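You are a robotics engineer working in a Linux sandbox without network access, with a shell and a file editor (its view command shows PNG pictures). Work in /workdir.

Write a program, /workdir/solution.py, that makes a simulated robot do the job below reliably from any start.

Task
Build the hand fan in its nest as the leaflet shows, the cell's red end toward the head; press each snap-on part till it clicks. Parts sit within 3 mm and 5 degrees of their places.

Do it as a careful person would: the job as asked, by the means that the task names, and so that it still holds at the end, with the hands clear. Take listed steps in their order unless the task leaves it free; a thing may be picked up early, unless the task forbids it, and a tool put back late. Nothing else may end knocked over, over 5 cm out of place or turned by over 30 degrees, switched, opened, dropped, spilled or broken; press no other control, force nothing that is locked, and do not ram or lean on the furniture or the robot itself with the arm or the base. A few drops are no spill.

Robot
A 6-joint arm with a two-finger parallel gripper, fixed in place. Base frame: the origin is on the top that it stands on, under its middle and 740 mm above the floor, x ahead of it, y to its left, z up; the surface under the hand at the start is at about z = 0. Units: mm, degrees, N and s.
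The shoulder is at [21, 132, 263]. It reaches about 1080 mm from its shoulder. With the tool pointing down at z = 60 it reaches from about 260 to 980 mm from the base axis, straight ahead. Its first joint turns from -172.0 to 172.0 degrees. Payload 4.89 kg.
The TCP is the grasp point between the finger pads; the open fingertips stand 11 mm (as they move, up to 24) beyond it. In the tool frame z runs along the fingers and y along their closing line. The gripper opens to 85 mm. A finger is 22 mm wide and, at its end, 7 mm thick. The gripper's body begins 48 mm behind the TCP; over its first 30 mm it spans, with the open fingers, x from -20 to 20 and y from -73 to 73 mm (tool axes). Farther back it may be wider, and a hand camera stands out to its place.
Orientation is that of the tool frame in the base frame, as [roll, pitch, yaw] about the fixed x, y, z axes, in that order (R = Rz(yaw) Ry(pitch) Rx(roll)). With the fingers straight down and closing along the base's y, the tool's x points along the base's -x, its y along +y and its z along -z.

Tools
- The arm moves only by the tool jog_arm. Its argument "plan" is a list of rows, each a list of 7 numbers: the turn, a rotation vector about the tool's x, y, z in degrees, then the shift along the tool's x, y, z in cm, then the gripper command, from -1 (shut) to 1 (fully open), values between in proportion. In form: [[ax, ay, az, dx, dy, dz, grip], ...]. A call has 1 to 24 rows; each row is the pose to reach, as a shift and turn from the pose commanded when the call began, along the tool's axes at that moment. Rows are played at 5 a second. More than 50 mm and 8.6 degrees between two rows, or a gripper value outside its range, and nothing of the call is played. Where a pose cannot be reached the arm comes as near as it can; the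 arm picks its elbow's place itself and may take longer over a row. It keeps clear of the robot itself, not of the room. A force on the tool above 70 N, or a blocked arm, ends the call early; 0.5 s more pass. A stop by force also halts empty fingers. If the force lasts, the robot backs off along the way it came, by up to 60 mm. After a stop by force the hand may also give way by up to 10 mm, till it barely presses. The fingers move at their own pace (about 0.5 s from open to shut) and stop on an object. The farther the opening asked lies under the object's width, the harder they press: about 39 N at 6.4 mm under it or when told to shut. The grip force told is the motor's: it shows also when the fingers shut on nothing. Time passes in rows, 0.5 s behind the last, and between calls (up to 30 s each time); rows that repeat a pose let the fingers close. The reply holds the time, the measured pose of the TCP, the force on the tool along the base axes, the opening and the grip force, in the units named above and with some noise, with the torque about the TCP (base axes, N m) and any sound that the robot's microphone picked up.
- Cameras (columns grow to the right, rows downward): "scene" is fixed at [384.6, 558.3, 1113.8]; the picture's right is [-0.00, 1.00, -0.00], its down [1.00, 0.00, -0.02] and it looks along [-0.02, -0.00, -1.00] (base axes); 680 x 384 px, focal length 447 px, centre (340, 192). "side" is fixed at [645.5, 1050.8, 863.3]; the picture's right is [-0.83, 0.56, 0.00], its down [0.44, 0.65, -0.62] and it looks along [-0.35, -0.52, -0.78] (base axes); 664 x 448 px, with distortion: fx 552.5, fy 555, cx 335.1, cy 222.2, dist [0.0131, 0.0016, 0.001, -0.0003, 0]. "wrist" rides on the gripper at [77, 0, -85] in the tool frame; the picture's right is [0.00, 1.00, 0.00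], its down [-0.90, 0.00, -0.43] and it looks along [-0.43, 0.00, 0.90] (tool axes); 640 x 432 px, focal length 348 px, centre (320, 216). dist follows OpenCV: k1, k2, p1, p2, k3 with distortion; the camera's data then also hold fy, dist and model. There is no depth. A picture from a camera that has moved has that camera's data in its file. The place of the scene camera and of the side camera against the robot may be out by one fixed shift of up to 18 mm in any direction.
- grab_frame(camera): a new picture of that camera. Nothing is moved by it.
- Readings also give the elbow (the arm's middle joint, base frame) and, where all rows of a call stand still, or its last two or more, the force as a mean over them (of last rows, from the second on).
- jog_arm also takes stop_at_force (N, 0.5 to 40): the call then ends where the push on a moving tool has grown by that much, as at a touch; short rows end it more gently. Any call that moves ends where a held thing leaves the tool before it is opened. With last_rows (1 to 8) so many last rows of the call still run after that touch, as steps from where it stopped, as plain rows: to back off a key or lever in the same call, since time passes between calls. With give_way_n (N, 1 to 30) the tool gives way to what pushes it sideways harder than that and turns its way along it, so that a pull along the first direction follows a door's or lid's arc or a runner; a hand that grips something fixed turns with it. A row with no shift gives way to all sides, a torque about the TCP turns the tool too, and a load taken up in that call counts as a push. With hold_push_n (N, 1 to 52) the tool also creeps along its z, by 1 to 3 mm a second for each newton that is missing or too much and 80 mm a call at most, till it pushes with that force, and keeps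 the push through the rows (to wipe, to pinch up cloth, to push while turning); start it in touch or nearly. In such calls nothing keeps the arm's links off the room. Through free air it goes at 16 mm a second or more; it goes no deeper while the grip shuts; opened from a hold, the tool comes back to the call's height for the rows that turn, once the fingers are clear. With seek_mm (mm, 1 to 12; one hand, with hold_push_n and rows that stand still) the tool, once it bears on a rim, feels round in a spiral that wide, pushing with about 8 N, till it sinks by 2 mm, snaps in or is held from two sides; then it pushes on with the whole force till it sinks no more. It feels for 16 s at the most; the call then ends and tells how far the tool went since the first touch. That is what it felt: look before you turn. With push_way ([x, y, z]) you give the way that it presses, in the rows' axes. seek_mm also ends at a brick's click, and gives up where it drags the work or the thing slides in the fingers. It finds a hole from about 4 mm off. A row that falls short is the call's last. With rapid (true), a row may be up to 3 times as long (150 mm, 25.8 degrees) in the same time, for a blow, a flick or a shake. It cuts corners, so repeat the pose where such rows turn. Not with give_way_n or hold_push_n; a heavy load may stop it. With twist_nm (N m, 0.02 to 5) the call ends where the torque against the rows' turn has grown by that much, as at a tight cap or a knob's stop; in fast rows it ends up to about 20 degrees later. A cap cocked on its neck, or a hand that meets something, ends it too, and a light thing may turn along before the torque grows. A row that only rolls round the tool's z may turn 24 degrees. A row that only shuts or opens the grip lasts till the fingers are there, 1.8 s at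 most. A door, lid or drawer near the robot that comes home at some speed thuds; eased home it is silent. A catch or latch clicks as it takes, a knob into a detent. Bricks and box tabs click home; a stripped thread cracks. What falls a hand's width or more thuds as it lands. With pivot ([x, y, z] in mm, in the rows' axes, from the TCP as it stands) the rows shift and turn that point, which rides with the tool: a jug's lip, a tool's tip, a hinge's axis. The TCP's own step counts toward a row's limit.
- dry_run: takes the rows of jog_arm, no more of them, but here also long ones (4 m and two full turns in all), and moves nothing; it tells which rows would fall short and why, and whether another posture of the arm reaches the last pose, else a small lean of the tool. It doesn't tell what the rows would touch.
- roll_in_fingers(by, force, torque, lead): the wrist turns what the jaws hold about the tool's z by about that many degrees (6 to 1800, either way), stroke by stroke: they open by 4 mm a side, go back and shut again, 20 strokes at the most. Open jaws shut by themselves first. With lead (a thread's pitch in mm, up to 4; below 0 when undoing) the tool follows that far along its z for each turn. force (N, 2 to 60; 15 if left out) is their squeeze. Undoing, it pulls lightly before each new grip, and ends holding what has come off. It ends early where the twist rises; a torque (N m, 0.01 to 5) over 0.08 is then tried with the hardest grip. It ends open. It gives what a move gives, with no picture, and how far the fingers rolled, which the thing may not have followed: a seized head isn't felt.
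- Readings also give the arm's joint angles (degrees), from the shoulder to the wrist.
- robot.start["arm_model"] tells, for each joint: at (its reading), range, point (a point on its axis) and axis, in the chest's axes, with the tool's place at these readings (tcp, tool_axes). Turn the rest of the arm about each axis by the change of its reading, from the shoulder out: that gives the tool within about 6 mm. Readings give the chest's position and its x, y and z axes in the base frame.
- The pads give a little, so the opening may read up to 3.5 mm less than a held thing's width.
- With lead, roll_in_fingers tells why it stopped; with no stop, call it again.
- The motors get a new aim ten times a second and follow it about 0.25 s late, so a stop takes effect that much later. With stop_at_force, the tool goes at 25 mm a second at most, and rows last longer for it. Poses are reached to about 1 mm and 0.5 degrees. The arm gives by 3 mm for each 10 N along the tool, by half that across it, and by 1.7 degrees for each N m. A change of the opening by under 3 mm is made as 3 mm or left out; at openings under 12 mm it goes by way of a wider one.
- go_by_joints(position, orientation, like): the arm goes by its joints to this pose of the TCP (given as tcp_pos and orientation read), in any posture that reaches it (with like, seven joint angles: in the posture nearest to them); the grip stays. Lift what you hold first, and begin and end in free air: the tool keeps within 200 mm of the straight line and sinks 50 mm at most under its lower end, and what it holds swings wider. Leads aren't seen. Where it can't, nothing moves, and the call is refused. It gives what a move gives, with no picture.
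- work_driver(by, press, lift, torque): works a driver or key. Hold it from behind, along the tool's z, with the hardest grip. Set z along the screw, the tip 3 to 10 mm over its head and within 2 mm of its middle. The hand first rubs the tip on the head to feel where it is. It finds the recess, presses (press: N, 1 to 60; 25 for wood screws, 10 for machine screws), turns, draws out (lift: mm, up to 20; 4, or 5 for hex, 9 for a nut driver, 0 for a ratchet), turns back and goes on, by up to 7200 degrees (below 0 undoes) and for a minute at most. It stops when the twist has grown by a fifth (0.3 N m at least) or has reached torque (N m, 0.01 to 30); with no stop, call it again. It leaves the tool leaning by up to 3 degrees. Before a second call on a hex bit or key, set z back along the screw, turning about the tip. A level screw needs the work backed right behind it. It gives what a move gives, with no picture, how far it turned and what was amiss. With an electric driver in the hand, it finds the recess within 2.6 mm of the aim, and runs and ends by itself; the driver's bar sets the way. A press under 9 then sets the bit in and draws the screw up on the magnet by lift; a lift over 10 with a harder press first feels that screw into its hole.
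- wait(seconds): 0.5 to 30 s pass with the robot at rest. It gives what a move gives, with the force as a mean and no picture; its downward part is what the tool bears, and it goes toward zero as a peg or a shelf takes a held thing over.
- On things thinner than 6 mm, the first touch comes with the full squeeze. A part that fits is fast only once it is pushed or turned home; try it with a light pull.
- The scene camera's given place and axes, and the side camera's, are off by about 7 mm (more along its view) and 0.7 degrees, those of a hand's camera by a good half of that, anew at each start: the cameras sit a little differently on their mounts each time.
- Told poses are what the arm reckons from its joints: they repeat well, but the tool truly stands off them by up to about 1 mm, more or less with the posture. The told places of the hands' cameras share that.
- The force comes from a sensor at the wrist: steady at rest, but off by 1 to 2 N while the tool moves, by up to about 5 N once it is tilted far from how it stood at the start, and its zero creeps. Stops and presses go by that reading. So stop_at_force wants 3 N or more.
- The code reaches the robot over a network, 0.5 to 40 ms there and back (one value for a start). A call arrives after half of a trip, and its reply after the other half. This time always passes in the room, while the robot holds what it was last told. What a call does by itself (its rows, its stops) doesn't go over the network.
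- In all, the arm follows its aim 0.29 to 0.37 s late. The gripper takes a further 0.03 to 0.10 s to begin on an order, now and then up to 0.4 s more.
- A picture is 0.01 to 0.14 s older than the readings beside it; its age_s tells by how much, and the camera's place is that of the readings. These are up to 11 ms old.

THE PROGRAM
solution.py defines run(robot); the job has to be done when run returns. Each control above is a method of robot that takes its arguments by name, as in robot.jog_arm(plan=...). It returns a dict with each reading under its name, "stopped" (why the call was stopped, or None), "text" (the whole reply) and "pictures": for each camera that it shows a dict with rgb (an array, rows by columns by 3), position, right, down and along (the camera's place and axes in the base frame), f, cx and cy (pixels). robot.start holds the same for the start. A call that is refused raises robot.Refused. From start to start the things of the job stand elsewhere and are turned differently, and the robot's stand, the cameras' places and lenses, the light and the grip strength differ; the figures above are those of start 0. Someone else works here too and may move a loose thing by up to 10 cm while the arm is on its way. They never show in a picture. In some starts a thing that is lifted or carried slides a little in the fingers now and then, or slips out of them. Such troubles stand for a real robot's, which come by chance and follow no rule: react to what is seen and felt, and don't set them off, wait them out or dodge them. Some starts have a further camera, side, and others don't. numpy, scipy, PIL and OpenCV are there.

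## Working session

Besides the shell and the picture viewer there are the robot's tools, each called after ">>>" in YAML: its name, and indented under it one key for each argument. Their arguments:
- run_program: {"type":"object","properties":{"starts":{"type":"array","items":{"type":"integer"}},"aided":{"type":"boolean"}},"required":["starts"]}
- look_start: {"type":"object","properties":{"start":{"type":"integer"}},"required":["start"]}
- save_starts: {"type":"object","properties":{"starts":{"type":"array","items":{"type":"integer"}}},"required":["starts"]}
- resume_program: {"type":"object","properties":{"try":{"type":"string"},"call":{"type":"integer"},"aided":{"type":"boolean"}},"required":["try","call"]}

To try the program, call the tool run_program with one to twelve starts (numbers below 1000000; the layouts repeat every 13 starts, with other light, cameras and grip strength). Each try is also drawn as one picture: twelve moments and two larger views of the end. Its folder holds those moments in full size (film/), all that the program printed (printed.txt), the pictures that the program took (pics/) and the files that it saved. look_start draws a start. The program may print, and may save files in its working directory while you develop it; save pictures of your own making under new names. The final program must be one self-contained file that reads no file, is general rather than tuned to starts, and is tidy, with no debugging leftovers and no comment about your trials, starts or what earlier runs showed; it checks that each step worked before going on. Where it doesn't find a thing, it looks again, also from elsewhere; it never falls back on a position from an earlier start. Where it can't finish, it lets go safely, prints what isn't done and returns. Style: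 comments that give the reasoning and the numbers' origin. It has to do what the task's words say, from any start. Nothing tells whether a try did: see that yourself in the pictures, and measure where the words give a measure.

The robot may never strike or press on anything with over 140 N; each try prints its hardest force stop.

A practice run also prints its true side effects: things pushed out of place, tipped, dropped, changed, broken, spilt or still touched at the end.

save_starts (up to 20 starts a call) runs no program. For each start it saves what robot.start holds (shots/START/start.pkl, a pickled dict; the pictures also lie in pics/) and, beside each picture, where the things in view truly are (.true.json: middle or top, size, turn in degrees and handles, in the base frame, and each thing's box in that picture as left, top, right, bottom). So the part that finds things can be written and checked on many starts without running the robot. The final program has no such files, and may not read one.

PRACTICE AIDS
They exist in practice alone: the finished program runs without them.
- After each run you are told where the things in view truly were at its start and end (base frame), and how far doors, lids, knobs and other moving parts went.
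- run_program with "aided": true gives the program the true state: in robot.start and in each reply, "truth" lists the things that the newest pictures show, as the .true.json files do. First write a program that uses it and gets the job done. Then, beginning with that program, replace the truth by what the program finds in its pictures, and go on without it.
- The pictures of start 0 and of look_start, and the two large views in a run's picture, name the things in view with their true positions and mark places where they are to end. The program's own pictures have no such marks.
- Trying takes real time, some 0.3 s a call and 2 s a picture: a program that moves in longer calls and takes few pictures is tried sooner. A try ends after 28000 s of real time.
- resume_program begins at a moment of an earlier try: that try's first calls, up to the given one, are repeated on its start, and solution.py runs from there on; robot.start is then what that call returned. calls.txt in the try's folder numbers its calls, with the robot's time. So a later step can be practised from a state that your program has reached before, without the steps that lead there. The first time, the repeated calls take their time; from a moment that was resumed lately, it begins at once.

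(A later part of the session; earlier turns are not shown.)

```bash
cd /workdir; ls; ls src dev; wc -l src/*.py
```

```text
dev
pics
runs
shots
solution.py
src
start0
dev:
cal12.pkl
dv.py
e1.py
e10.py
e11.py
e12.py
e13.py
e14.py
e15.py
e16.py
e17.py
e18.py
e19.py
e2.py
e3.py
e4.py
e5.py
e6.py
e7.py
e8.py
e9.py
fit0.py
lib0.py
lib1.py
m1.png
m2.png
m3.png
m4.pkl
m6.pkl
mc.py
mj.py
models0.py
nests.pkl
rotorT.pkl
shell12.pkl
t.png
t1.py
t10.py
t11.py
t12.py
t2.py
t3.py
t4.py
t5.py
t6.py
t7.py
t8.py
t9.py
view.py
x0.py
x1.py
x2.py
xs.py

src:
a_geo.py
b_shape.py
c_models.py
d_vision.py
e_arm.py
   71 src/a_geo.py
   75 src/b_shape.py
   47 src/c_models.py
  139 src/d_vision.py
  140 src/e_arm.py
  472 total
```

```bash
cd /workdir; cat src/a_geo.py src/b_shape.py src/c_models.py
```

```text
import itertools

import cv2
import numpy as np
from scipy.spatial import ConvexHull
from scipy.spatial.transform import Rotation

# ---------------------------------------------------------------- geometry
# Poses are 4 x 4 matrices; lengths are in mm and angles in degrees.

X, Y, Z = np.eye(3)
inv = np.linalg.inv
norm = np.linalg.norm


def unit(v):
    return np.asarray(v, float) / norm(v)


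def pose(place=(0, 0, 0), axes=np.eye(3)):
    T = np.eye(4)
    T[:3, :3], T[:3, 3] = axes, place
    return T


def shift(x=0, y=0, z=0):
    return pose((x, y, z))


def turn(axis, degrees):
    return pose(axes=Rotation.from_rotvec(unit(axis) * degrees, degrees=True).as_matrix())


def nudge(six):
    """The pose for a shift (first three numbers) and a rotation vector (last three)."""
    return pose(six[:3], Rotation.from_rotvec(six[3:], degrees=True).as_matrix())


def six_of(T):
    return np.r_[T[:3, 3], Rotation.from_matrix(T[:3, :3]).as_rotvec(degrees=True)]


def apply(T, points):
    return np.asarray(points, float) @ T[:3, :3].T + T[:3, 3]


def at(T):
    return T[:3, 3].copy()


def heading(degrees):
    return np.array([np.cos(np.radians(degrees)), np.sin(np.radians(degrees)), 0])


def bearing(v):
    return np.degrees(np.arctan2(v[1], v[0]))


def flat(place, yaw, z=0):
    """The upright pose at height z over or under a place."""
    return shift(place[0], place[1], z) @ turn(Z, yaw)


def apart(A, B):
    """Distance and angle between two poses."""
    six = six_of(inv(A) @ B)
    return norm(six[:3]), norm(six[3:])


DOWN = turn(X, 180)  # fingers straight down, closing along y, the camera on the +x side


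# ---------------------------------------------------------------- shapes

def rectangle(x0, x1, y0, y1, z):
    return np.array([(x0, y0, z), (x1, y0, z), (x1, y1, z), (x0, y1, z)], float)


def box(x0, x1, y0, y1, z0, z1):
    return np.vstack([rectangle(x0, x1, y0, y1, z0), rectangle(x0, x1, y0, y1, z1)])


def circle(radius, z, x=0, y=0):
    sides = int(np.clip(3 * radius, 12, 64))
    # Widened so that the middles of the sides, where edges are sampled, lie on the circle.
    radius = radius / np.cos(np.pi / sides)
    return np.array([radius * heading(360 * k / sides) + (x, y, z) for k in range(sides)])


def cylinder(radius, z0, z1, x=0, y=0):
    return np.vstack([circle(radius, z0, x, y), circle(radius, z1, x, y)])


def faces(corners):
    """The planes that bound the convex hull of the corners."""
    return np.unique(ConvexHull(corners).equations.round(5), axis=0)


def hidden(points, eye, solids):
    """Which points lie in, or seen from the eye behind, one of the convex solids."""
    result = np.zeros(len(points), bool)
    for planes in solids:
        # Each solid is shrunk by 0.15 mm so that it does not hide its own edges.
        a = points @ planes[:, :3].T + planes[:, 3] + 0.15
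        b = planes[:, :3] @ eye + planes[:, 3] + 0.15
        crossing = a / np.where(a == b, 1e-9, a - b)
        enters = np.where(a > 0, np.where(b < a, crossing, 9), 0).max(1)
        leaves = np.where((b > 0) & (b > a), crossing, 1).min(1)
        result |= enters < leaves
    return result


class Shape:
    """The edges of a thing: those of its convex solids, and marks (loops on faces that look up)."""

    def __init__(self, spacing, solids=(), marks=(), screens=()):
        samples = []

        def edge(a, b, left, right, sharp):
            count = max(1, round(norm(b - a) / spacing))
            for k in range(count):
                samples.append([*(a + (b - a) * (k + 0.5) / count), *unit(b - a), *left, *right, sharp])

        for corners in solids:
            hull = ConvexHull(corners)
            normals = hull.equations[:, :3]
            for i, j in ((i, j) for i, row in enumerate(hull.neighbors) for j in row if i < j):
                if normals[i] @ normals[j] < 0.99999:
                    a, b = corners[np.intersect1d(hull.simplices[i], hull.simplices[j])]
                    # Two faces that both show differ enough in shade only at a bend of over 50 degrees.
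                    edge(a, b, normals[i], normals[j], normals[i] @ normals[j] < 0.64)
        for loop in marks:
            for a, b in zip(loop, np.roll(loop, -1, axis=0)):
                edge(a, b, Z, Z, True)
        self.samples = np.array(samples)
        self.solids = [faces(corners) for corners in (*solids, *screens)]
        self.corners = np.vstack([*solids, *marks, *screens])

    def edges(self, eye):
        """Points and directions of the edges that show from the eye (in the shape's frame)."""
        points, tangents, left, right, sharp = np.split(self.samples, [3, 6, 9, 12], axis=1)
        first, second = (((eye - points) * n).sum(1) > 0 for n in (left, right))
        shows = (first != second) | (first & (sharp[:, 0] > 0))
        shows[shows] = ~hidden(points[shows], eye, self.solids)
        return points[shows], tangents[shows]


# ---------------------------------------------------------------- the things
# Sizes were measured in calibrated pictures. Unless noted, a thing's origin is the middle of its
# underside, z is up, and x points toward the fan's head once the thing is fitted.

def extruded(x0, x1, profile):
    """A bar along x whose cross-section is the (y, z) profile and its mirror image."""
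    return np.array([(x, sign * y, z) for x in (x0, x1) for sign in (1, -1) for y, z in profile])


def chamfered(radius, z0, z1, chamfer, x=0):
    return np.vstack([cylinder(radius, z0, z1 - chamfer, x), circle(radius - chamfer, z1, x)])


# Nest: origin on the bench under the ring's centre.
NEST_TOP = 12.2
NEST = Shape(3, [box(-185, 59.8, -64.7, 64.7, 0, NEST_TOP), cylinder(50, NEST_TOP, 22.2),
                 box(-67, -53, -18.3, 18.3, NEST_TOP, 23)])
# Shell: origin under the head's centre. Its rim and the top of its handle are what shows well.
SHELL = Shape(2, [np.vstack([circle(46.1, 42.6), circle(46, 37.4)])],
              [circle(40.9, 43.4), rectangle(-135.3, -47, -18.1, 18.1, 26.1)[[1, 0, 3, 2]],
               rectangle(-133.2, -47, -16.3, 16.3, 26.1)[[1, 0, 3, 2]]], [cylinder(44, 14, 41.9)])
MOTOR = Shape(1, [np.vstack([circle(11.6, 0), circle(11.95, 15.8)]), cylinder(1, 17, 24)], [circle(3.15, 16.7)])
BLADE = np.array([(-2.3, 10.9, 8.9), (-8, 18.5, 9), (-11.6, 23.7, 9), (-12.4, 27.8, 9), (-11.3, 32.3, 9),
                  (-6.9, 33.4, 7.7), (0, 34.3, 5.4), (7.6, 33, 3.3), (12.2, 27.7, 2.6), (13.6, 20.7, 2.6),
                  (11.4, 14.8, 2.6), (7, 8.4, 2.2)])
ROTOR = Shape(1.5, marks=[apply(turn(Z, 72 * k), BLADE) for k in range(5)] + [circle(10, 17.5)],
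              screens=[chamfered(10.9, 0, 17.5, 0.9)])
# Board: upright, its chamfered edge down and its components toward -x.
BOARD = Shape(1, [extruded(-0.8, 0.8, [(12, 0), (13, 1), (13, 19.8)])])
# Cell: origin at its centre, the red end toward +x.
CELL = Shape(1.5, [apply(turn(Y, 90), chamfered(9.1, 19, 32.5, 0.5)),
                   apply(turn(Y, -90), chamfered(9.1, -19, 32.5, 0.5))])
COVER = Shape(1.5, [extruded(-44.4, 44.4, [(18.1, 3.4), (18.1, 9), (16, 12.8), (11.3, 14.8)]),
                    chamfered(3, 14.8, 20.5, 0.6, 20.1)], [circle(0.9, 14.8, 2.1, y) for y in (-5, 0, 5)])
KNOB = Shape(1, [cylinder(8.1, 0, 9.3)])
# Tail loop: origin under the slotted face.
TAIL = Shape(1.2, [extruded(-10.1, 0, [(17, 0), (17, 19.9), (11.7, 24.3)]), box(-23.5, -18.4, -16.6, 16.6, 0, 8)]
             + [box(-18.4, -10.1, 13.6 * s, 16.6 * s, 0, 8) for s in (1, -1)])
GUARD = Shape(2, [cylinder(40.2, 0.9, 3.9)], [circle(36.9, 3.9), circle(15.3, 3.7), circle(11, 12.9)],
              [chamfered(12, 3.7, 12.9, 1)])
CAP = Shape(1.2, [cylinder(16.1, 0, 10.3)])
# Cell holder: its slot for the board runs along x through two pairs of posts.
HOLDER = Shape(1.5, [box(-50, 50, -40, 40, 0, 6.2)]
               + [box(x, x + 5.3, 1.1 * s, 4 * s, 6.2, 14.3) for x in (-42, -15.2) for s in (1, -1)],
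               screens=[box(13, 32, -33, 33, 6.2, 24)])
```

```bash
cd /workdir; cat src/d_vision.py src/e_arm.py
```

```text
# ---------------------------------------------------------------- pictures

# The hand camera in the tool frame, from the robot's data sheet.
CAMERA = pose((77, 0, -85), np.array([[0, 1, 0], [-0.90277, 0, -0.43013], [-0.43013, 0, 0.90277]]).T)


def reach_of_tips(gap):
    """How far the fingertips stand beyond the TCP: they swing on 57 mm links (11 mm open, 24.6 at most)."""
    return 11.2 + 0.96 * (np.sqrt(57.15 ** 2 - (gap / 2 - 4.9) ** 2) - 43.05)


def finger_boxes(gap):
    """Pad, finger and links of each side, as boxes in the tool frame."""
    tip, y = reach_of_tips(gap), gap / 2
    side = [box(-11, 11, y, y + 7.5, tip - 38, tip),
            np.vstack([rectangle(-8, 8, y + 7, y + 9, tip - 10), box(-8, 8, y + 7, y + 21, tip - 55, tip - 22)]),
            np.vstack([rectangle(-19, 19, y - 1, y + 27, tip - 40), rectangle(-20, 20, 5, 73, -55)])]
    return [corners * (1, sign, 1) for corners in side for sign in (1, -1)]


class View:
    """A picture with its camera; mount is the correction to the camera's told pose."""

    def __init__(self, picture, mount=np.eye(4), gap=None):
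        self.rgb = picture['rgb'].astype(np.float32)
        self.size = np.array(self.rgb.shape[1::-1])
        axes = Rotation.from_matrix(np.array([picture[k] for k in ('right', 'down', 'along')]).T)
        self.told = pose(picture['position'], axes.as_matrix())
        self.camera = self.told @ mount
        self.hand = self.told @ inv(CAMERA)
        self.focal = np.array([picture['f'], picture.get('fy', picture['f'])])
        self.centre = np.array([picture['cx'], picture['cy']]) - 0.5
        self.screens = [] if gap is None else [faces(apply(self.hand, c)) for c in finger_boxes(gap)]
        smooth = cv2.GaussianBlur(self.rgb, (0, 0), 0.7)
        self.slopes = [cv2.Sobel(smooth, -1, dx, 1 - dx, scale=1 / 8) for dx in (1, 0)]
        # Most of a picture is plain, so the median slope tells the grain; an edge has to stand well over it.
        self.faint = 0.8 + 2 * np.median(norm(self.slopes[0], axis=2))

    def project(self, points, camera=None):
        local = apply(inv(self.camera if camera is None else camera), points)
        return self.centre + self.focal * local[..., :2] / np.maximum(local[..., 2:], 1)

    def inside(self, pixels, margin=3):
        return ((pixels > margin) & (pixels < self.size - 1 - margin)).all(-1)

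    def outline(self, shape, T):
        """The shape's edge points that should show, with their pixels and the edges' normals there."""
        points, tangents = shape.edges(apply(inv(T), at(self.camera)))
        pixels = self.project(apply(T, points))
        along = self.project(apply(T, points + 0.1 * tangents)) - pixels
        normals = along[:, ::-1] * (-1, 1) / (norm(along, axis=1, keepdims=True) + 1e-9)
        keep = self.inside(pixels) & ~hidden(apply(T, points), at(self.camera), self.screens)
        return points[keep], pixels[keep], normals[keep]

    def nearest_edges(self, pixels, normals, reach):
        """For each pixel, the offset along its normal to the best edge within reach (nan if none)."""
        steps = np.arange(-reach - 0.5, reach + 0.6, 0.5)
        where = (pixels[:, None] + steps[:, None] * normals[:, None]).astype(np.float32)
        gx, gy = (cv2.remap(g, where, None, cv2.INTER_CUBIC) for g in self.slopes)
        nx, ny = normals.T[:, :, None, None]
        across, along = norm(gx * nx + gy * ny, axis=2), norm(gx * ny - gy * nx, axis=2)
        before, here, after = across[:, :-2], across[:, 1:-1], across[:, 2:]
        peak = (here >= before) & (here > after) & (here > self.faint) & (here > 1.5 * along[:, 1:-1])
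        merit = peak * here / (here + 3 * self.faint) * (1 - 0.6 * (steps[1:-1] / reach) ** 2)
        best = np.arange(len(pixels)), merit.argmax(1)
        vertex = 0.25 * (before - after)[best] / np.minimum((before - 2 * here + after)[best], -1e-6)
        return np.where(peak[best], steps[1:-1][best[1]] + vertex, np.nan)


def search(view, shape, guesses, radius, step):
    """Slides each guess over a level grid; gives the poses whose edges best follow the picture's, best first."""
    gx, gy = view.slopes
    xx, xy, yy = (gx * gx).sum(2), (gx * gy).sum(2), (gy * gy).sum(2)
    # An edge's direction as the double angle: a match scores 1, texture averages 0, and contrast hardly counts.
    field = np.dstack([xx - yy, 2 * xy]) / (xx + yy + 4 * view.faint ** 2)[..., None]
    ticks = np.arange(-(radius // step), radius // step + 1) * step
    grid = np.array([p for p in itertools.product(ticks, ticks, [0]) if norm(p) <= radius])
    results = []
    for T in guesses:
        points, pixels, normals = view.outline(shape, T)
        if len(points) < 10:
            continue
        some = np.linspace(0, len(points) - 1, min(len(points), 160)).astype(int)
        where = view.project(apply(T, points[some]) + grid[:, None]).astype(np.float32)
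        nx, ny = normals[some].T
        scores = (cv2.remap(field, where, None, cv2.INTER_LINEAR) * np.c_[nx * nx - ny * ny, 2 * nx * ny]).sum(2)
        scores = scores.mean(1)
        results.append((scores.max(), pose(grid[scores.argmax()]) @ T))
    return [T for _, T in sorted(results, key=lambda r: -r[0])]


def refine(views, shape, T, freedom, reaches=(3, 2, 1.5), frame=None, mount_freedom=(0,) * 6, seen=None):
    """Fits the shape's pose to the edges in the views.

    freedom holds how far the pose may plausibly be off along and about each axis of the frame (0: not at all;
    the frame is the shape's own if none is given), mount_freedom the same for the hand camera, which is then corrected in the views.
    seen may give for each view the pose at which the shape appears in it, if that is far from T.
    Gives the pose and the support: the share of the shape's edges that the pictures show within a pixel.
    """
    spread = np.r_[freedom, mount_freedom].astype(float)
    free = np.flatnonzero(spread)
    cameras = [view.camera for view in views]
    frame = T if frame is None else frame
    x, support = np.zeros(12), 0

    def moved(x):
        return frame @ nudge(x[:6]) @ inv(frame) @ T

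    for reach in reaches:
        matches, expected = [], 0
        for view, camera, start in zip(views, cameras, seen or [moved(x)] * len(views)):
            points, pixels, normals = view.outline(shape, start)
            expected += len(points)
            if len(points):
                offsets = view.nearest_edges(pixels, normals, reach)
                ok = ~np.isnan(offsets)
                matches.append((view, camera, points[ok], (pixels * normals).sum(1)[ok] + offsets[ok], normals[ok]))
        if sum(len(match[2]) for match in matches) < 12:
            return T, 0

        def misses(x):
            placed, mount = moved(x), nudge(x[6:])
            return np.concatenate([(view.project(apply(placed, points), camera @ mount) * normals).sum(1) - found
                                   for view, camera, points, found, normals in matches])

        for _ in range(4):
            r = misses(x)
            J = np.stack([(misses(x + 0.01 * np.eye(12)[i]) - r) / 0.01 for i in free], axis=1)
            # Cauchy weights drop false edges. Neighbouring samples err alike, so 40 count as independent per view.
            scale = max(0.4, reach / 4, np.median(np.abs(r)))
            w = min(1, 40 * len(views) / len(r)) / (0.4 ** 2 * (1 + (r / scale) ** 2))
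            x[free] -= np.linalg.solve(J.T @ (w[:, None] * J) + np.diag(spread[free] ** -2),
                                       J.T @ (w * r) + x[free] / spread[free] ** 2)
        for view, camera in zip(views, cameras):
            view.camera = camera @ nudge(x[6:])
        support, seen = (np.abs(misses(x)) < 1).sum() / expected, None
    return moved(x), support


# ---------------------------------------------------------------- the arm

class Trouble(Exception):
    """A step did not work out; a fresh attempt may."""


class Dropped(Trouble):
    """The held part has left the fingers."""


STIFFNESS = 10 / 3  # N for each mm that the arm gives along the tool


def between(A, B, step=45, twist=8):
    """Poses along the straight line from A to B, no farther apart than a row may be."""
    six = six_of(inv(A) @ B)
    count = int(max(1, np.ceil(norm(six[:3]) / step), np.ceil(norm(six[3:]) / twist)))
    return [A @ nudge(six * k / count) for k in range(1, count + 1)]


class Linkage:
    """The arm's geometry in its usual posture; the link lengths are those of the arm model."""

    def __init__(self, start):
        model = start['arm_model']
        self.origin = np.add(model['point'][0], start['chest position'])
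        self.limits = np.delete(model['range'], 2, axis=0)  # the third of the seven joints is a dummy
        self.limits[2] = 20, 156  # a straighter elbow moves the hand poorly; a sharper one meets the robot's body

    def solve(self, T):
        """Joint angles and the centres of the elbow and the three wrist housings; None if out of reach."""
        x, _, z, place = T[:3].T
        wrist = place - 242.1 * z - self.origin
        if norm(wrist[:2]) < 160:
            return None
        j1 = bearing(wrist) - np.degrees(np.arcsin(134 / norm(wrist[:2])))
        out, side = heading(j1), heading(j1 + 90)
        if abs(z @ side) > 0.9:
            return None
        back = unit(np.cross(side, z))
        u, v = (wrist + 100 * back) @ out, (wrist + 100 * back)[2]
        cosine = (u * u + v * v - 425 ** 2 - 392 ** 2) / (2 * 425 * 392)
        if abs(cosine) > 1:
            return None
        j3 = np.arccos(cosine)
        j2 = np.arctan2(u, v) - np.arctan2(392 * np.sin(j3), 425 + 392 * cosine)
        j4 = j2 + j3 + np.arctan2(-back[2], -back @ out)
        j6 = np.arctan2(np.cross(back, x) @ z, back @ x)
        joints = np.r_[j1, np.degrees([j2, j3, j4, np.arccos(z @ side), j6])]
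        elbow = 425 * (np.sin(j2) * out + np.cos(j2) * Z)
        return joints, self.origin + [elbow, wrist + 100 * back - 134 * side, wrist + 100 * back, wrist]

    def margin(self, T):
        """How many degrees the joints stay from their limits at T (negative if it cannot be reached)."""
        solution = self.solve(T)
        if solution is None:
            return -99
        room = np.minimum(solution[0] - self.limits[:, 0], self.limits[:, 1] - solution[0])
        return room.min()

    def axes(self, joints):
        j1, j2, j3, j4, j5, j6 = joints
        return (turn(Z, j1) @ turn(Y, j2 + j3 - j4) @ turn(X, 90 - j5) @ turn(Z, 180 - j6) @ DOWN)[:3, :3]

    def swing(self, A, B):
        """Poses from A to B round the base, with the wrist turning the way that its limits allow."""
        joints = [self.solve(T)[0] for T in (A, B)]
        wrists = [at(T) - 242.1 * T[:3, 2] - self.origin for T in (A, B)]
        polar = [np.array([norm(w[:2]), bearing(w), at(T)[2]]) for w, T in zip(wrists, (A, B))]

        def point(t):
            radius, angle, height = polar[0] + (polar[1] - polar[0]) * t
            axes = self.axes(joints[0] + (joints[1] - joints[0]) * t)
            place = self.origin + radius * heading(angle) + 242.1 * axes[:, 2]
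            return pose((place[0], place[1], height), axes)

        fine = [point(t) for t in np.linspace(0, 1, 9)]
        count = int(np.ceil(8 * max((np.array(apart(P, Q)) / (45, 8)).max() for P, Q in zip(fine, fine[1:]))))
        return [point(k / count) for k in range(1, count)] + [B]


class Arm:
    """Moves the tool to poses in the base frame. Rows count from the commanded pose, so that is tracked."""

    def __init__(self, robot):
        self.robot, self.reading = robot, robot.start
        self.linkage = Linkage(robot.start)
        self.goal, self.opening = self.pose, self.gap
        self.heard = []

    @property
    def pose(self):
        axes = Rotation.from_euler('xyz', self.reading['orientation'], degrees=True)
        return pose(self.reading['tcp_pos'], axes.as_matrix())

    @property
    def gap(self):
        return self.reading['finger_gap']

    @property
    def force(self):
        return np.array(self.reading.get('mean force') or self.reading['wrist_force'])

    def play(self, poses, **options):
        """Plays the poses as rows; True if a touch that was asked for ended them."""
        while poses:
            # A call's turns must stay under half a revolution to be unambiguous.
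            batch = list(itertools.takewhile(lambda T: apart(self.goal, T)[1] < 170, poses[:24]))
            poses = poses[len(batch):]
            plan = [[*six[3:], *six[:3] / 10, min(1, self.opening / 42.5 - 1)]
                    for six in (six_of(inv(self.goal) @ T) for T in batch)]
            self.reading = self.robot.jog_arm(plan=np.array(plan).tolist(), **options)
            if self.reading.get('heard'):
                self.heard.append(self.reading['heard'])
            stopped = self.reading['stopped']
            if stopped and 'as was asked' in stopped:
                way = unit(at(batch[-1]) - at(self.goal))
                self.goal = pose(way * (way @ (at(self.pose) - at(self.goal)))) @ self.goal
                return True
            if stopped:
                self.goal = self.pose
                raise Trouble(stopped)
            self.goal = batch[-1]
            distance, angle = apart(self.goal, self.pose)
            if distance > 5 + norm(self.force) / 2 or angle > 5:
                self.goal = self.pose
                raise Trouble('the arm fell short of a pose')
            if norm(self.force) < 4 and distance > 1:
                # In free air the arm is within 1 mm of its aim; more is drift in the tracking.
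                self.goal = self.goal @ nudge(six_of(inv(self.goal) @ self.pose) / 2)
        return False

    def move(self, T, step=45, **options):
        return self.play(between(self.goal, T, step), **options)

    def grip(self, opening):
        self.opening = max(0, opening)
        self.play([self.goal])
```

```bash
cd /workdir; cat dev/xs.py dev/dv.py dev/t4.py
```

```text
import pickle
np.set_printoptions(suppress=True,precision=2,linewidth=200)
M12=nudge(np.array([.15,-1.4,.22,0,.04,-.41])); N12=flat((622.5,-154.1),44.87)
COUNT=[0]
def go(a,T,z=130):
    A=shift(z=max(0,z-a.goal[2,3]))@a.goal; B=shift(z=max(0,z-T[2,3]))@T
    a.play(between(a.goal,A)+a.linkage.swing(A,B)+between(B,T)+[T])
def look(a,name):
    r=a.robot.grab_frame(camera='wrist'); r['finger_gap']=a.gap; r['tcp_pos']=a.reading['tcp_pos']; r['orientation']=a.reading['orientation']
    COUNT[0]+=1; v=View(r['pictures']['wrist'],M12,a.gap); v.name=f'{COUNT[0]:03d}_{name}'; v.r=r; v.items=[]
    pickle.dump(r,open(v.name+'.pkl','wb')); return v
def show(v,shape,T,label=''):
    v.items.append((shape,T)); im=cv2.resize(v.rgb.astype(np.uint8),None,fx=2,fy=2,interpolation=cv2.INTER_CUBIC)
    for s,P in v.items:
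        _,u,n=v.outline(s,P)
        if len(u):
            for p,d in zip(u,v.nearest_edges(u,n,1.5)):
                cv2.circle(im,tuple(np.round(((p+.5)*2-.5)*8).astype(int)),8,(255,0,255) if abs(d)<1 else (255,200,0),-1,cv2.LINE_AA,3)
    cv2.imwrite(v.name+'.jpg',im[:,:,::-1],[1,92])
def desc(T): return '%s yaw %.1f tilt %s'%(at(T),bearing(T[:3,0]),six_of(inv(flat(at(T),bearing(T[:3,0])))@T)[3:5])
def truth(a,name):
    for cam in ('scene','side'):
        r=a.robot.grab_frame(camera=cam)
        for t in r['truth']['things'] if isinstance(r['truth'],dict) else r['truth']:
            if name in t['name']: return t
def say(a,tag,F=None):
    F=N12@shift(z=12.2) if F is None else F
    print(f"  {tag:12s} t{a.reading['time']:.1f} cmd",apply(inv(F),at(a.goal)).round(1),'pos',apply(inv(F),at(a.pose)).round(1),'F',(a.force@F[:3,:3]).round(1),'T',(np.array(a.reading['ft_torque'])@F[:3,:3]).round(2),'gap',a.gap,a.reading['grip_force'],a.reading.get('heard',''))
def grasp(x,tipz,w): return shift(x,0,tipz+reach_of_tips(w))@DOWN
PARTS=dict(
 motor=(MOTOR,grasp(0,7,24),24,shift(z=5),True),
 rotor=(ROTOR,grasp(0,9.5,22),21.8,shift(z=22),True),
 cell=(CELL,grasp(0,-2,18),18.2,shift(-96.7,0,22),False),
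 cover=(COVER,grasp(0,4.5,36),36.2,shift(-91,0,21.6),False),
 knob=(KNOB,grasp(0,2.5,16),16.2,shift(-71,0,37),True),
 loop=(TAIL,grasp(-12,4,34),34,shift(-135.6,0,11),False),
 guard=(GUARD,grasp(0,5.5,24),24,shift(z=38),True),
 cap=(CAP,grasp(0,2.5,32),32.2,shift(z=42),True),
 shell=(SHELL,grasp(-85,13,36),36.2,shift(),False))
def coarse(a,name):
    t=truth(a,name); c,y=t['centre'],t['yaw']
    if name=='shell': return flat(c,y+90,2.6)@shift(47.5)@turn(Y,-5)
    if name=='loop': return flat(c,y+90)@shift(11.7)
    if name=='cell': return flat(c,y+90,15.5)
    return flat(c,y+90)
def pick(a,name,T,yaw):
    shape,g,w,seat,rnd=PARTS[name]
    def tool(T): return T@turn(Z,yaw-bearing(T[:3,0]) if rnd else yaw)@g if rnd else T@g@turn(Z,yaw)
    a.opening=w+22
    go(a,shift(z=40)@tool(T)); v=look(a,name+'_before')
    T=search(v,shape,[T@turn(Z,d) for d in (range(0,72,4) if name=='rotor' else (0,))],6,.5)[0]
    T,s=refine([v],shape,T,(3,3,.15,0,0,0 if rnd and name!='rotor' else 3) if name!='shell' else (3,3,3,3,3,3)); show(v,shape,T); print(name,'on table',desc(T),'sup %.2f'%s)
    G=a.goal@inv(v.hand)@tool(T) if 0 else tool(T)
    a.move(shift(z=10)@G); a.move(G,10); say(a,'at grasp',T)
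    a.grip(w-12); say(a,'closed',T)
    held=inv(a.pose)@T; held[1,3]=0
    a.move(shift(z=30)@G,15); v=look(a,name+'_lifted')
    held=inhand(v,name,inv(tool(T))@T)
    return held
def inhand(v,name,held):
    shape=PARTS[name][0]
    T,s=refine([v],shape,v.hand@held,(1.5,.5,.15,.3,.5,1),(5,3,2,1.5),v.hand@shift(z=20)); show(v,shape,T)
    print('   in hand',name,six_of(inv(held)@inv(v.hand)@T),'sup %.2f'%s); return inv(v.hand)@T
def shell_fit(v,S):
    S2,s=refine([v],SHELL,S,(1.5,1.5,.7,.5,.5,1)); show(v,SHELL,S2); print('   shell in nest',six_of(inv(N12)@S2),'sup %.2f'%s); return S2
def hover(a,name,held,S,yaw,up=15):
    shape,g,w,seat,rnd=PARTS[name]
    def tool(S,held):
        T=S@seat@inv(held)
        return S@seat@turn(Z,yaw-bearing((inv(S)@T)[:3,0]))@inv(held) if rnd else T
    go(a,shift(z=up)@tool(S,held)); v=look(a,name+'_hover')
    held=inhand(v,name,held)
    if name!='shell':
        v.screens+=[faces(apply(v.hand@held,shape.corners))]; S=shell_fit(v,S)
    W=a.pose@inv(v.hand)@tool(S,held)      # wanted reading at the seat
    W=pose(at(a.pose)-at(v.hand))@tool(S,held)
    return W,S,held
def servo(a,W,n=3):
    for k in range(n):
        e=at(W)-at(a.pose); e[2]=0
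        if norm(e)<0.25: break
        a.move(pose(e-0.6*Z)@a.goal)
def lower(a,name,W,S,held,up=8,below=6):
    a.move(shift(z=up)@W,10); servo(a,W); F=S@inv(shift(*(at(W@held)-at(W))@S[:3,:3])); say(a,'above',F)
    a.move(shift(z=-up-below)@a.goal,1.5,stop_at_force=4); say(a,'touch',F); return F
def press(a,F,limit=50):
    a.heard.clear()
    for k in range(22):
        a.move(shift(z=-1.5)@a.goal); say(a,f'push {k}',F)
        if a.heard or a.force[2]>limit: break
    a.move(shift(z=a.force[2]/STIFFNESS-0.5)@a.goal); say(a,'relaxed',F)
def leave(a,name,S,opening):
    a.grip(opening); a.move(shift(z=45)@a.goal,20); v=look(a,name+'_after'); S=shell_fit(v,S)
    t=truth(a,name); print('   truth',name,t and (apply(inv(S),t['centre']),t['yaw']-bearing(S[:3,0]),t['tilt'])); return S
def seek(a,F,mm=3,push=35,n=10):
    a.heard.clear()
    r=a.robot.jog_arm(plan=[[0,0,0,0,0,0,a.opening/42.5-1]]*n,hold_push_n=push,seek_mm=mm); a.reading=r
    print(r['text'][:700].replace('\n',' | ')); say(a,'seek',F); return r
RIM=Shape(2,[np.vstack([circle(46.1,42.6),circle(46,37.4)])],[circle(40.9,43.4)],[cylinder(44,14,41.9)])
def joined(*items):
    s=Shape.__new__(Shape); S=[];s.solids=[];C=[]
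    for sh,T in items:
        m=sh.samples.copy(); m[:,:3]=apply(T,m[:,:3])
        for k in (3,6,9): m[:,k:k+3]=m[:,k:k+3]@T[:3,:3].T
        S.append(m); s.solids+=[p@inv(T) for p in sh.solids]; C.append(apply(T,sh.corners))
    s.samples=np.vstack(S); s.corners=np.vstack(C); return s
COVERED=joined((RIM,shift()),(COVER,shift(-91,0,22.3)),(KNOB,shift(-71,0,36)))
import sys,glob,pickle,os
import numpy as np
np.set_printoptions(suppress=True,precision=2,linewidth=200)
_src=''.join(open(f).read() for f in sorted(glob.glob('/workdir/src/[a-e]_*.py')))
exec(_src)
M12=nudge(np.array([-0.07,-1.48,0.16,0,0.085,-0.37]))
def V(f,mount=np.eye(4)):
    r=pickle.load(open(f,'rb')); v=View(r['pictures']['wrist'],mount,r.get('finger_gap',85)); v.name=f.split('/')[-1][:-4]; v.r=r; return v
def VS(pat,mount=np.eye(4)): return [V(f,mount) for f in sorted(glob.glob(pat))]
def draw(v,items,half=None,scale=2,gamma=1.0,label=''):
    O=[v.outline(s,T) for s,T in items]
    if half:
        u=np.vstack([o[1] for o in O]); c=np.round((u.max(0)+u.min(0))/2) if len(u) else np.array([320.,216]); o0=c-half
        im=cv2.getRectSubPix(v.rgb,(2*half,2*half),tuple(map(float,c-.5)))
    else: o0=np.zeros(2); im=v.rgb
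    im=cv2.resize((255*(im/255)**gamma).astype(np.uint8),None,fx=scale,fy=scale,interpolation=cv2.INTER_CUBIC)
    for P,u,n in O:
        if not len(u): continue
        off=v.nearest_edges(u,n,1.5)
        for a,d in zip(u,off):
            cv2.circle(im,tuple(np.round(((a-o0+.5)*scale-.5)*8).astype(int)),8,(255,0,255) if abs(d)<1 else (255,200,0),-1,cv2.LINE_AA,3)
    cv2.putText(im,getattr(v,'name','')+' '+label,(5,15),0,0.5,(255,255,0)); return im
def sheet(ims,out,cols):
    h=max(i.shape[0] for i in ims); w=max(i.shape[1] for i in ims)
    ims=[np.pad(i,((0,h-i.shape[0]),(0,w-i.shape[1]),(0,0))) for i in ims]
    while len(ims)%cols: ims.append(np.zeros_like(ims[0]))
    cv2.imwrite(out,np.vstack([np.hstack(ims[i:i+cols]) for i in range(0,len(ims),cols)])[:,:,::-1])
def overlay(views,shape,T,out='/workdir/dev/m1.png',half=None,scale=2,cols=4,gamma=1.0):
    sheet([draw(v,[(shape,T)],half,scale,gamma) for v in views],out,cols)
def cost(views,shape,T):
    c=[]
    for v in views:
        P,u,n=v.outline(shape,T)
        if len(P): d=np.nan_to_num(v.nearest_edges(u,n,2.5),nan=3); c.append(np.log(1+(d/0.5)**2))
    return np.concatenate(c).mean()
def tune(views,make,par,T,freedom,keys=None,steps=(0.8,0.4,0.2,0.1),mf=(0,)*6):
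    par=dict(par)
    for st in steps:
        for it in range(2):
            T,sup=refine(views,make(**par),T,freedom,(3,2),None,mf); best=cost(views,make(**par),T)
            for k in keys or par:
                for sg in (1,-1):
                    while True:
                        p={**par,k:round(par[k]+sg*st,3)}
                        try: c=cost(views,make(**p),T)
                        except Exception: break
                        if c<best-1e-4: best,par=c,p
                        else: break
    T,sup=refine(views,make(**par),T,freedom,(2,1.5),None,mf)
    print(par,'pose',six_of(T),'support %.2f cost %.3f'%(sup,best)); return par,T
def desc(T): return '%s yaw %.1f tilt %s'%(at(T),bearing(T[:3,0]),six_of(inv(flat(at(T),bearing(T[:3,0])))@T)[3:5])
def calib(vs,shape,T,fr=(5,5,0,0,0,5),rad=12,yaws=(0,)):
    seen=[]
    for v in vs:
        S=search(v,shape,[T@turn(Z,a) for a in yaws],rad,.5)[0]; S,s=refine([v],shape,S,fr); seen.append(S)
    T,s=refine(vs,shape,T,fr,(2,3,2,1.5),None,(4,4,3,.5,.5,.5),seen)
    m=inv(vs[0].told)@vs[0].camera; print('calib',desc(T),'support %.2f'%s,'mount',six_of(m)); return T,m
from dv import *
import json
def plan_view(view, z, centre, half, step):
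    t=np.arange(-half,half+1,step); gx,gy=np.meshgrid(t+centre[0],t+centre[1])
    u=view.project(np.dstack([gx,gy,np.full_like(gx,z)]).astype(float)).astype(np.float32)
    return cv2.remap(view.rgb,u,None,cv2.INTER_LINEAR), view.inside(u,1), np.dstack([gx,gy])
def nest_candidates(view):
    img,ok,xy=plan_view(view,15,(0,0),1100,4)
    pale=np.sqrt(img.min(2)); pale[~ok]=np.median(pale[ok])
    t=np.arange(-160,161,4); gx,gy=np.meshgrid(t,t)
    best=np.full(pale.shape,-1.); ang=np.zeros(pale.shape)
    for yaw in range(0,360,5):
        c,s,_=heading(yaw); x=gx*c+gy*s-62.5; y=-gx*s+gy*c; r=np.hypot(x,y)
        area=(abs(x+62.5)<140)&(abs(y)<83)
        plate=(abs(x+62.5)<122.5)&(abs(y)<65)&~((r>35)&(r<50))&~((abs(x+60)<7)&(abs(y)<18))&~((abs(x+128)<7)&(abs(y)<28))
        # the ring counts as much as the outline
        w=area*(1+2*(r<60)); k=w*(plate-(w*plate).sum()/w.sum())
        f=lambda im,kk: cv2.filter2D(im,-1,kk.astype(np.float32))
        W=w/w.sum(); var=f(pale**2,W)-f(pale,W)**2
        sc=f(pale,k)/w.sum()/np.sqrt((np.maximum(var,0)+1)*(k*k/np.maximum(w,1)).sum()/w.sum())
        m=sc>best; best[m]=sc[m]; ang[m]=yaw
    pk=(best==cv2.dilate(best,np.ones((31,31))))&ok&(best>0.3)
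    return sorted([(best[i,j],flat(xy[i,j],ang[i,j])@shift(62.5)) for i,j in zip(*np.nonzero(pk))],key=lambda r:-r[0])
if __name__=='__main__':
  N={}
  for s in range(13):
    st=pickle.load(open(f'../shots/{s}/start.pkl','rb'))
    import time;t=time.time()
    C=nest_candidates(View(st['pictures']['scene']))
    print(s,'%.1fs'%(time.time()-t),[(round(c,2),at(T)[:2].round().tolist(),round(bearing(T[:3,0]))) for c,T in C[:3]]); N[s]=C[0][1]
  pickle.dump(N,open('nests.pkl','wb'))
  import matplotlib
```

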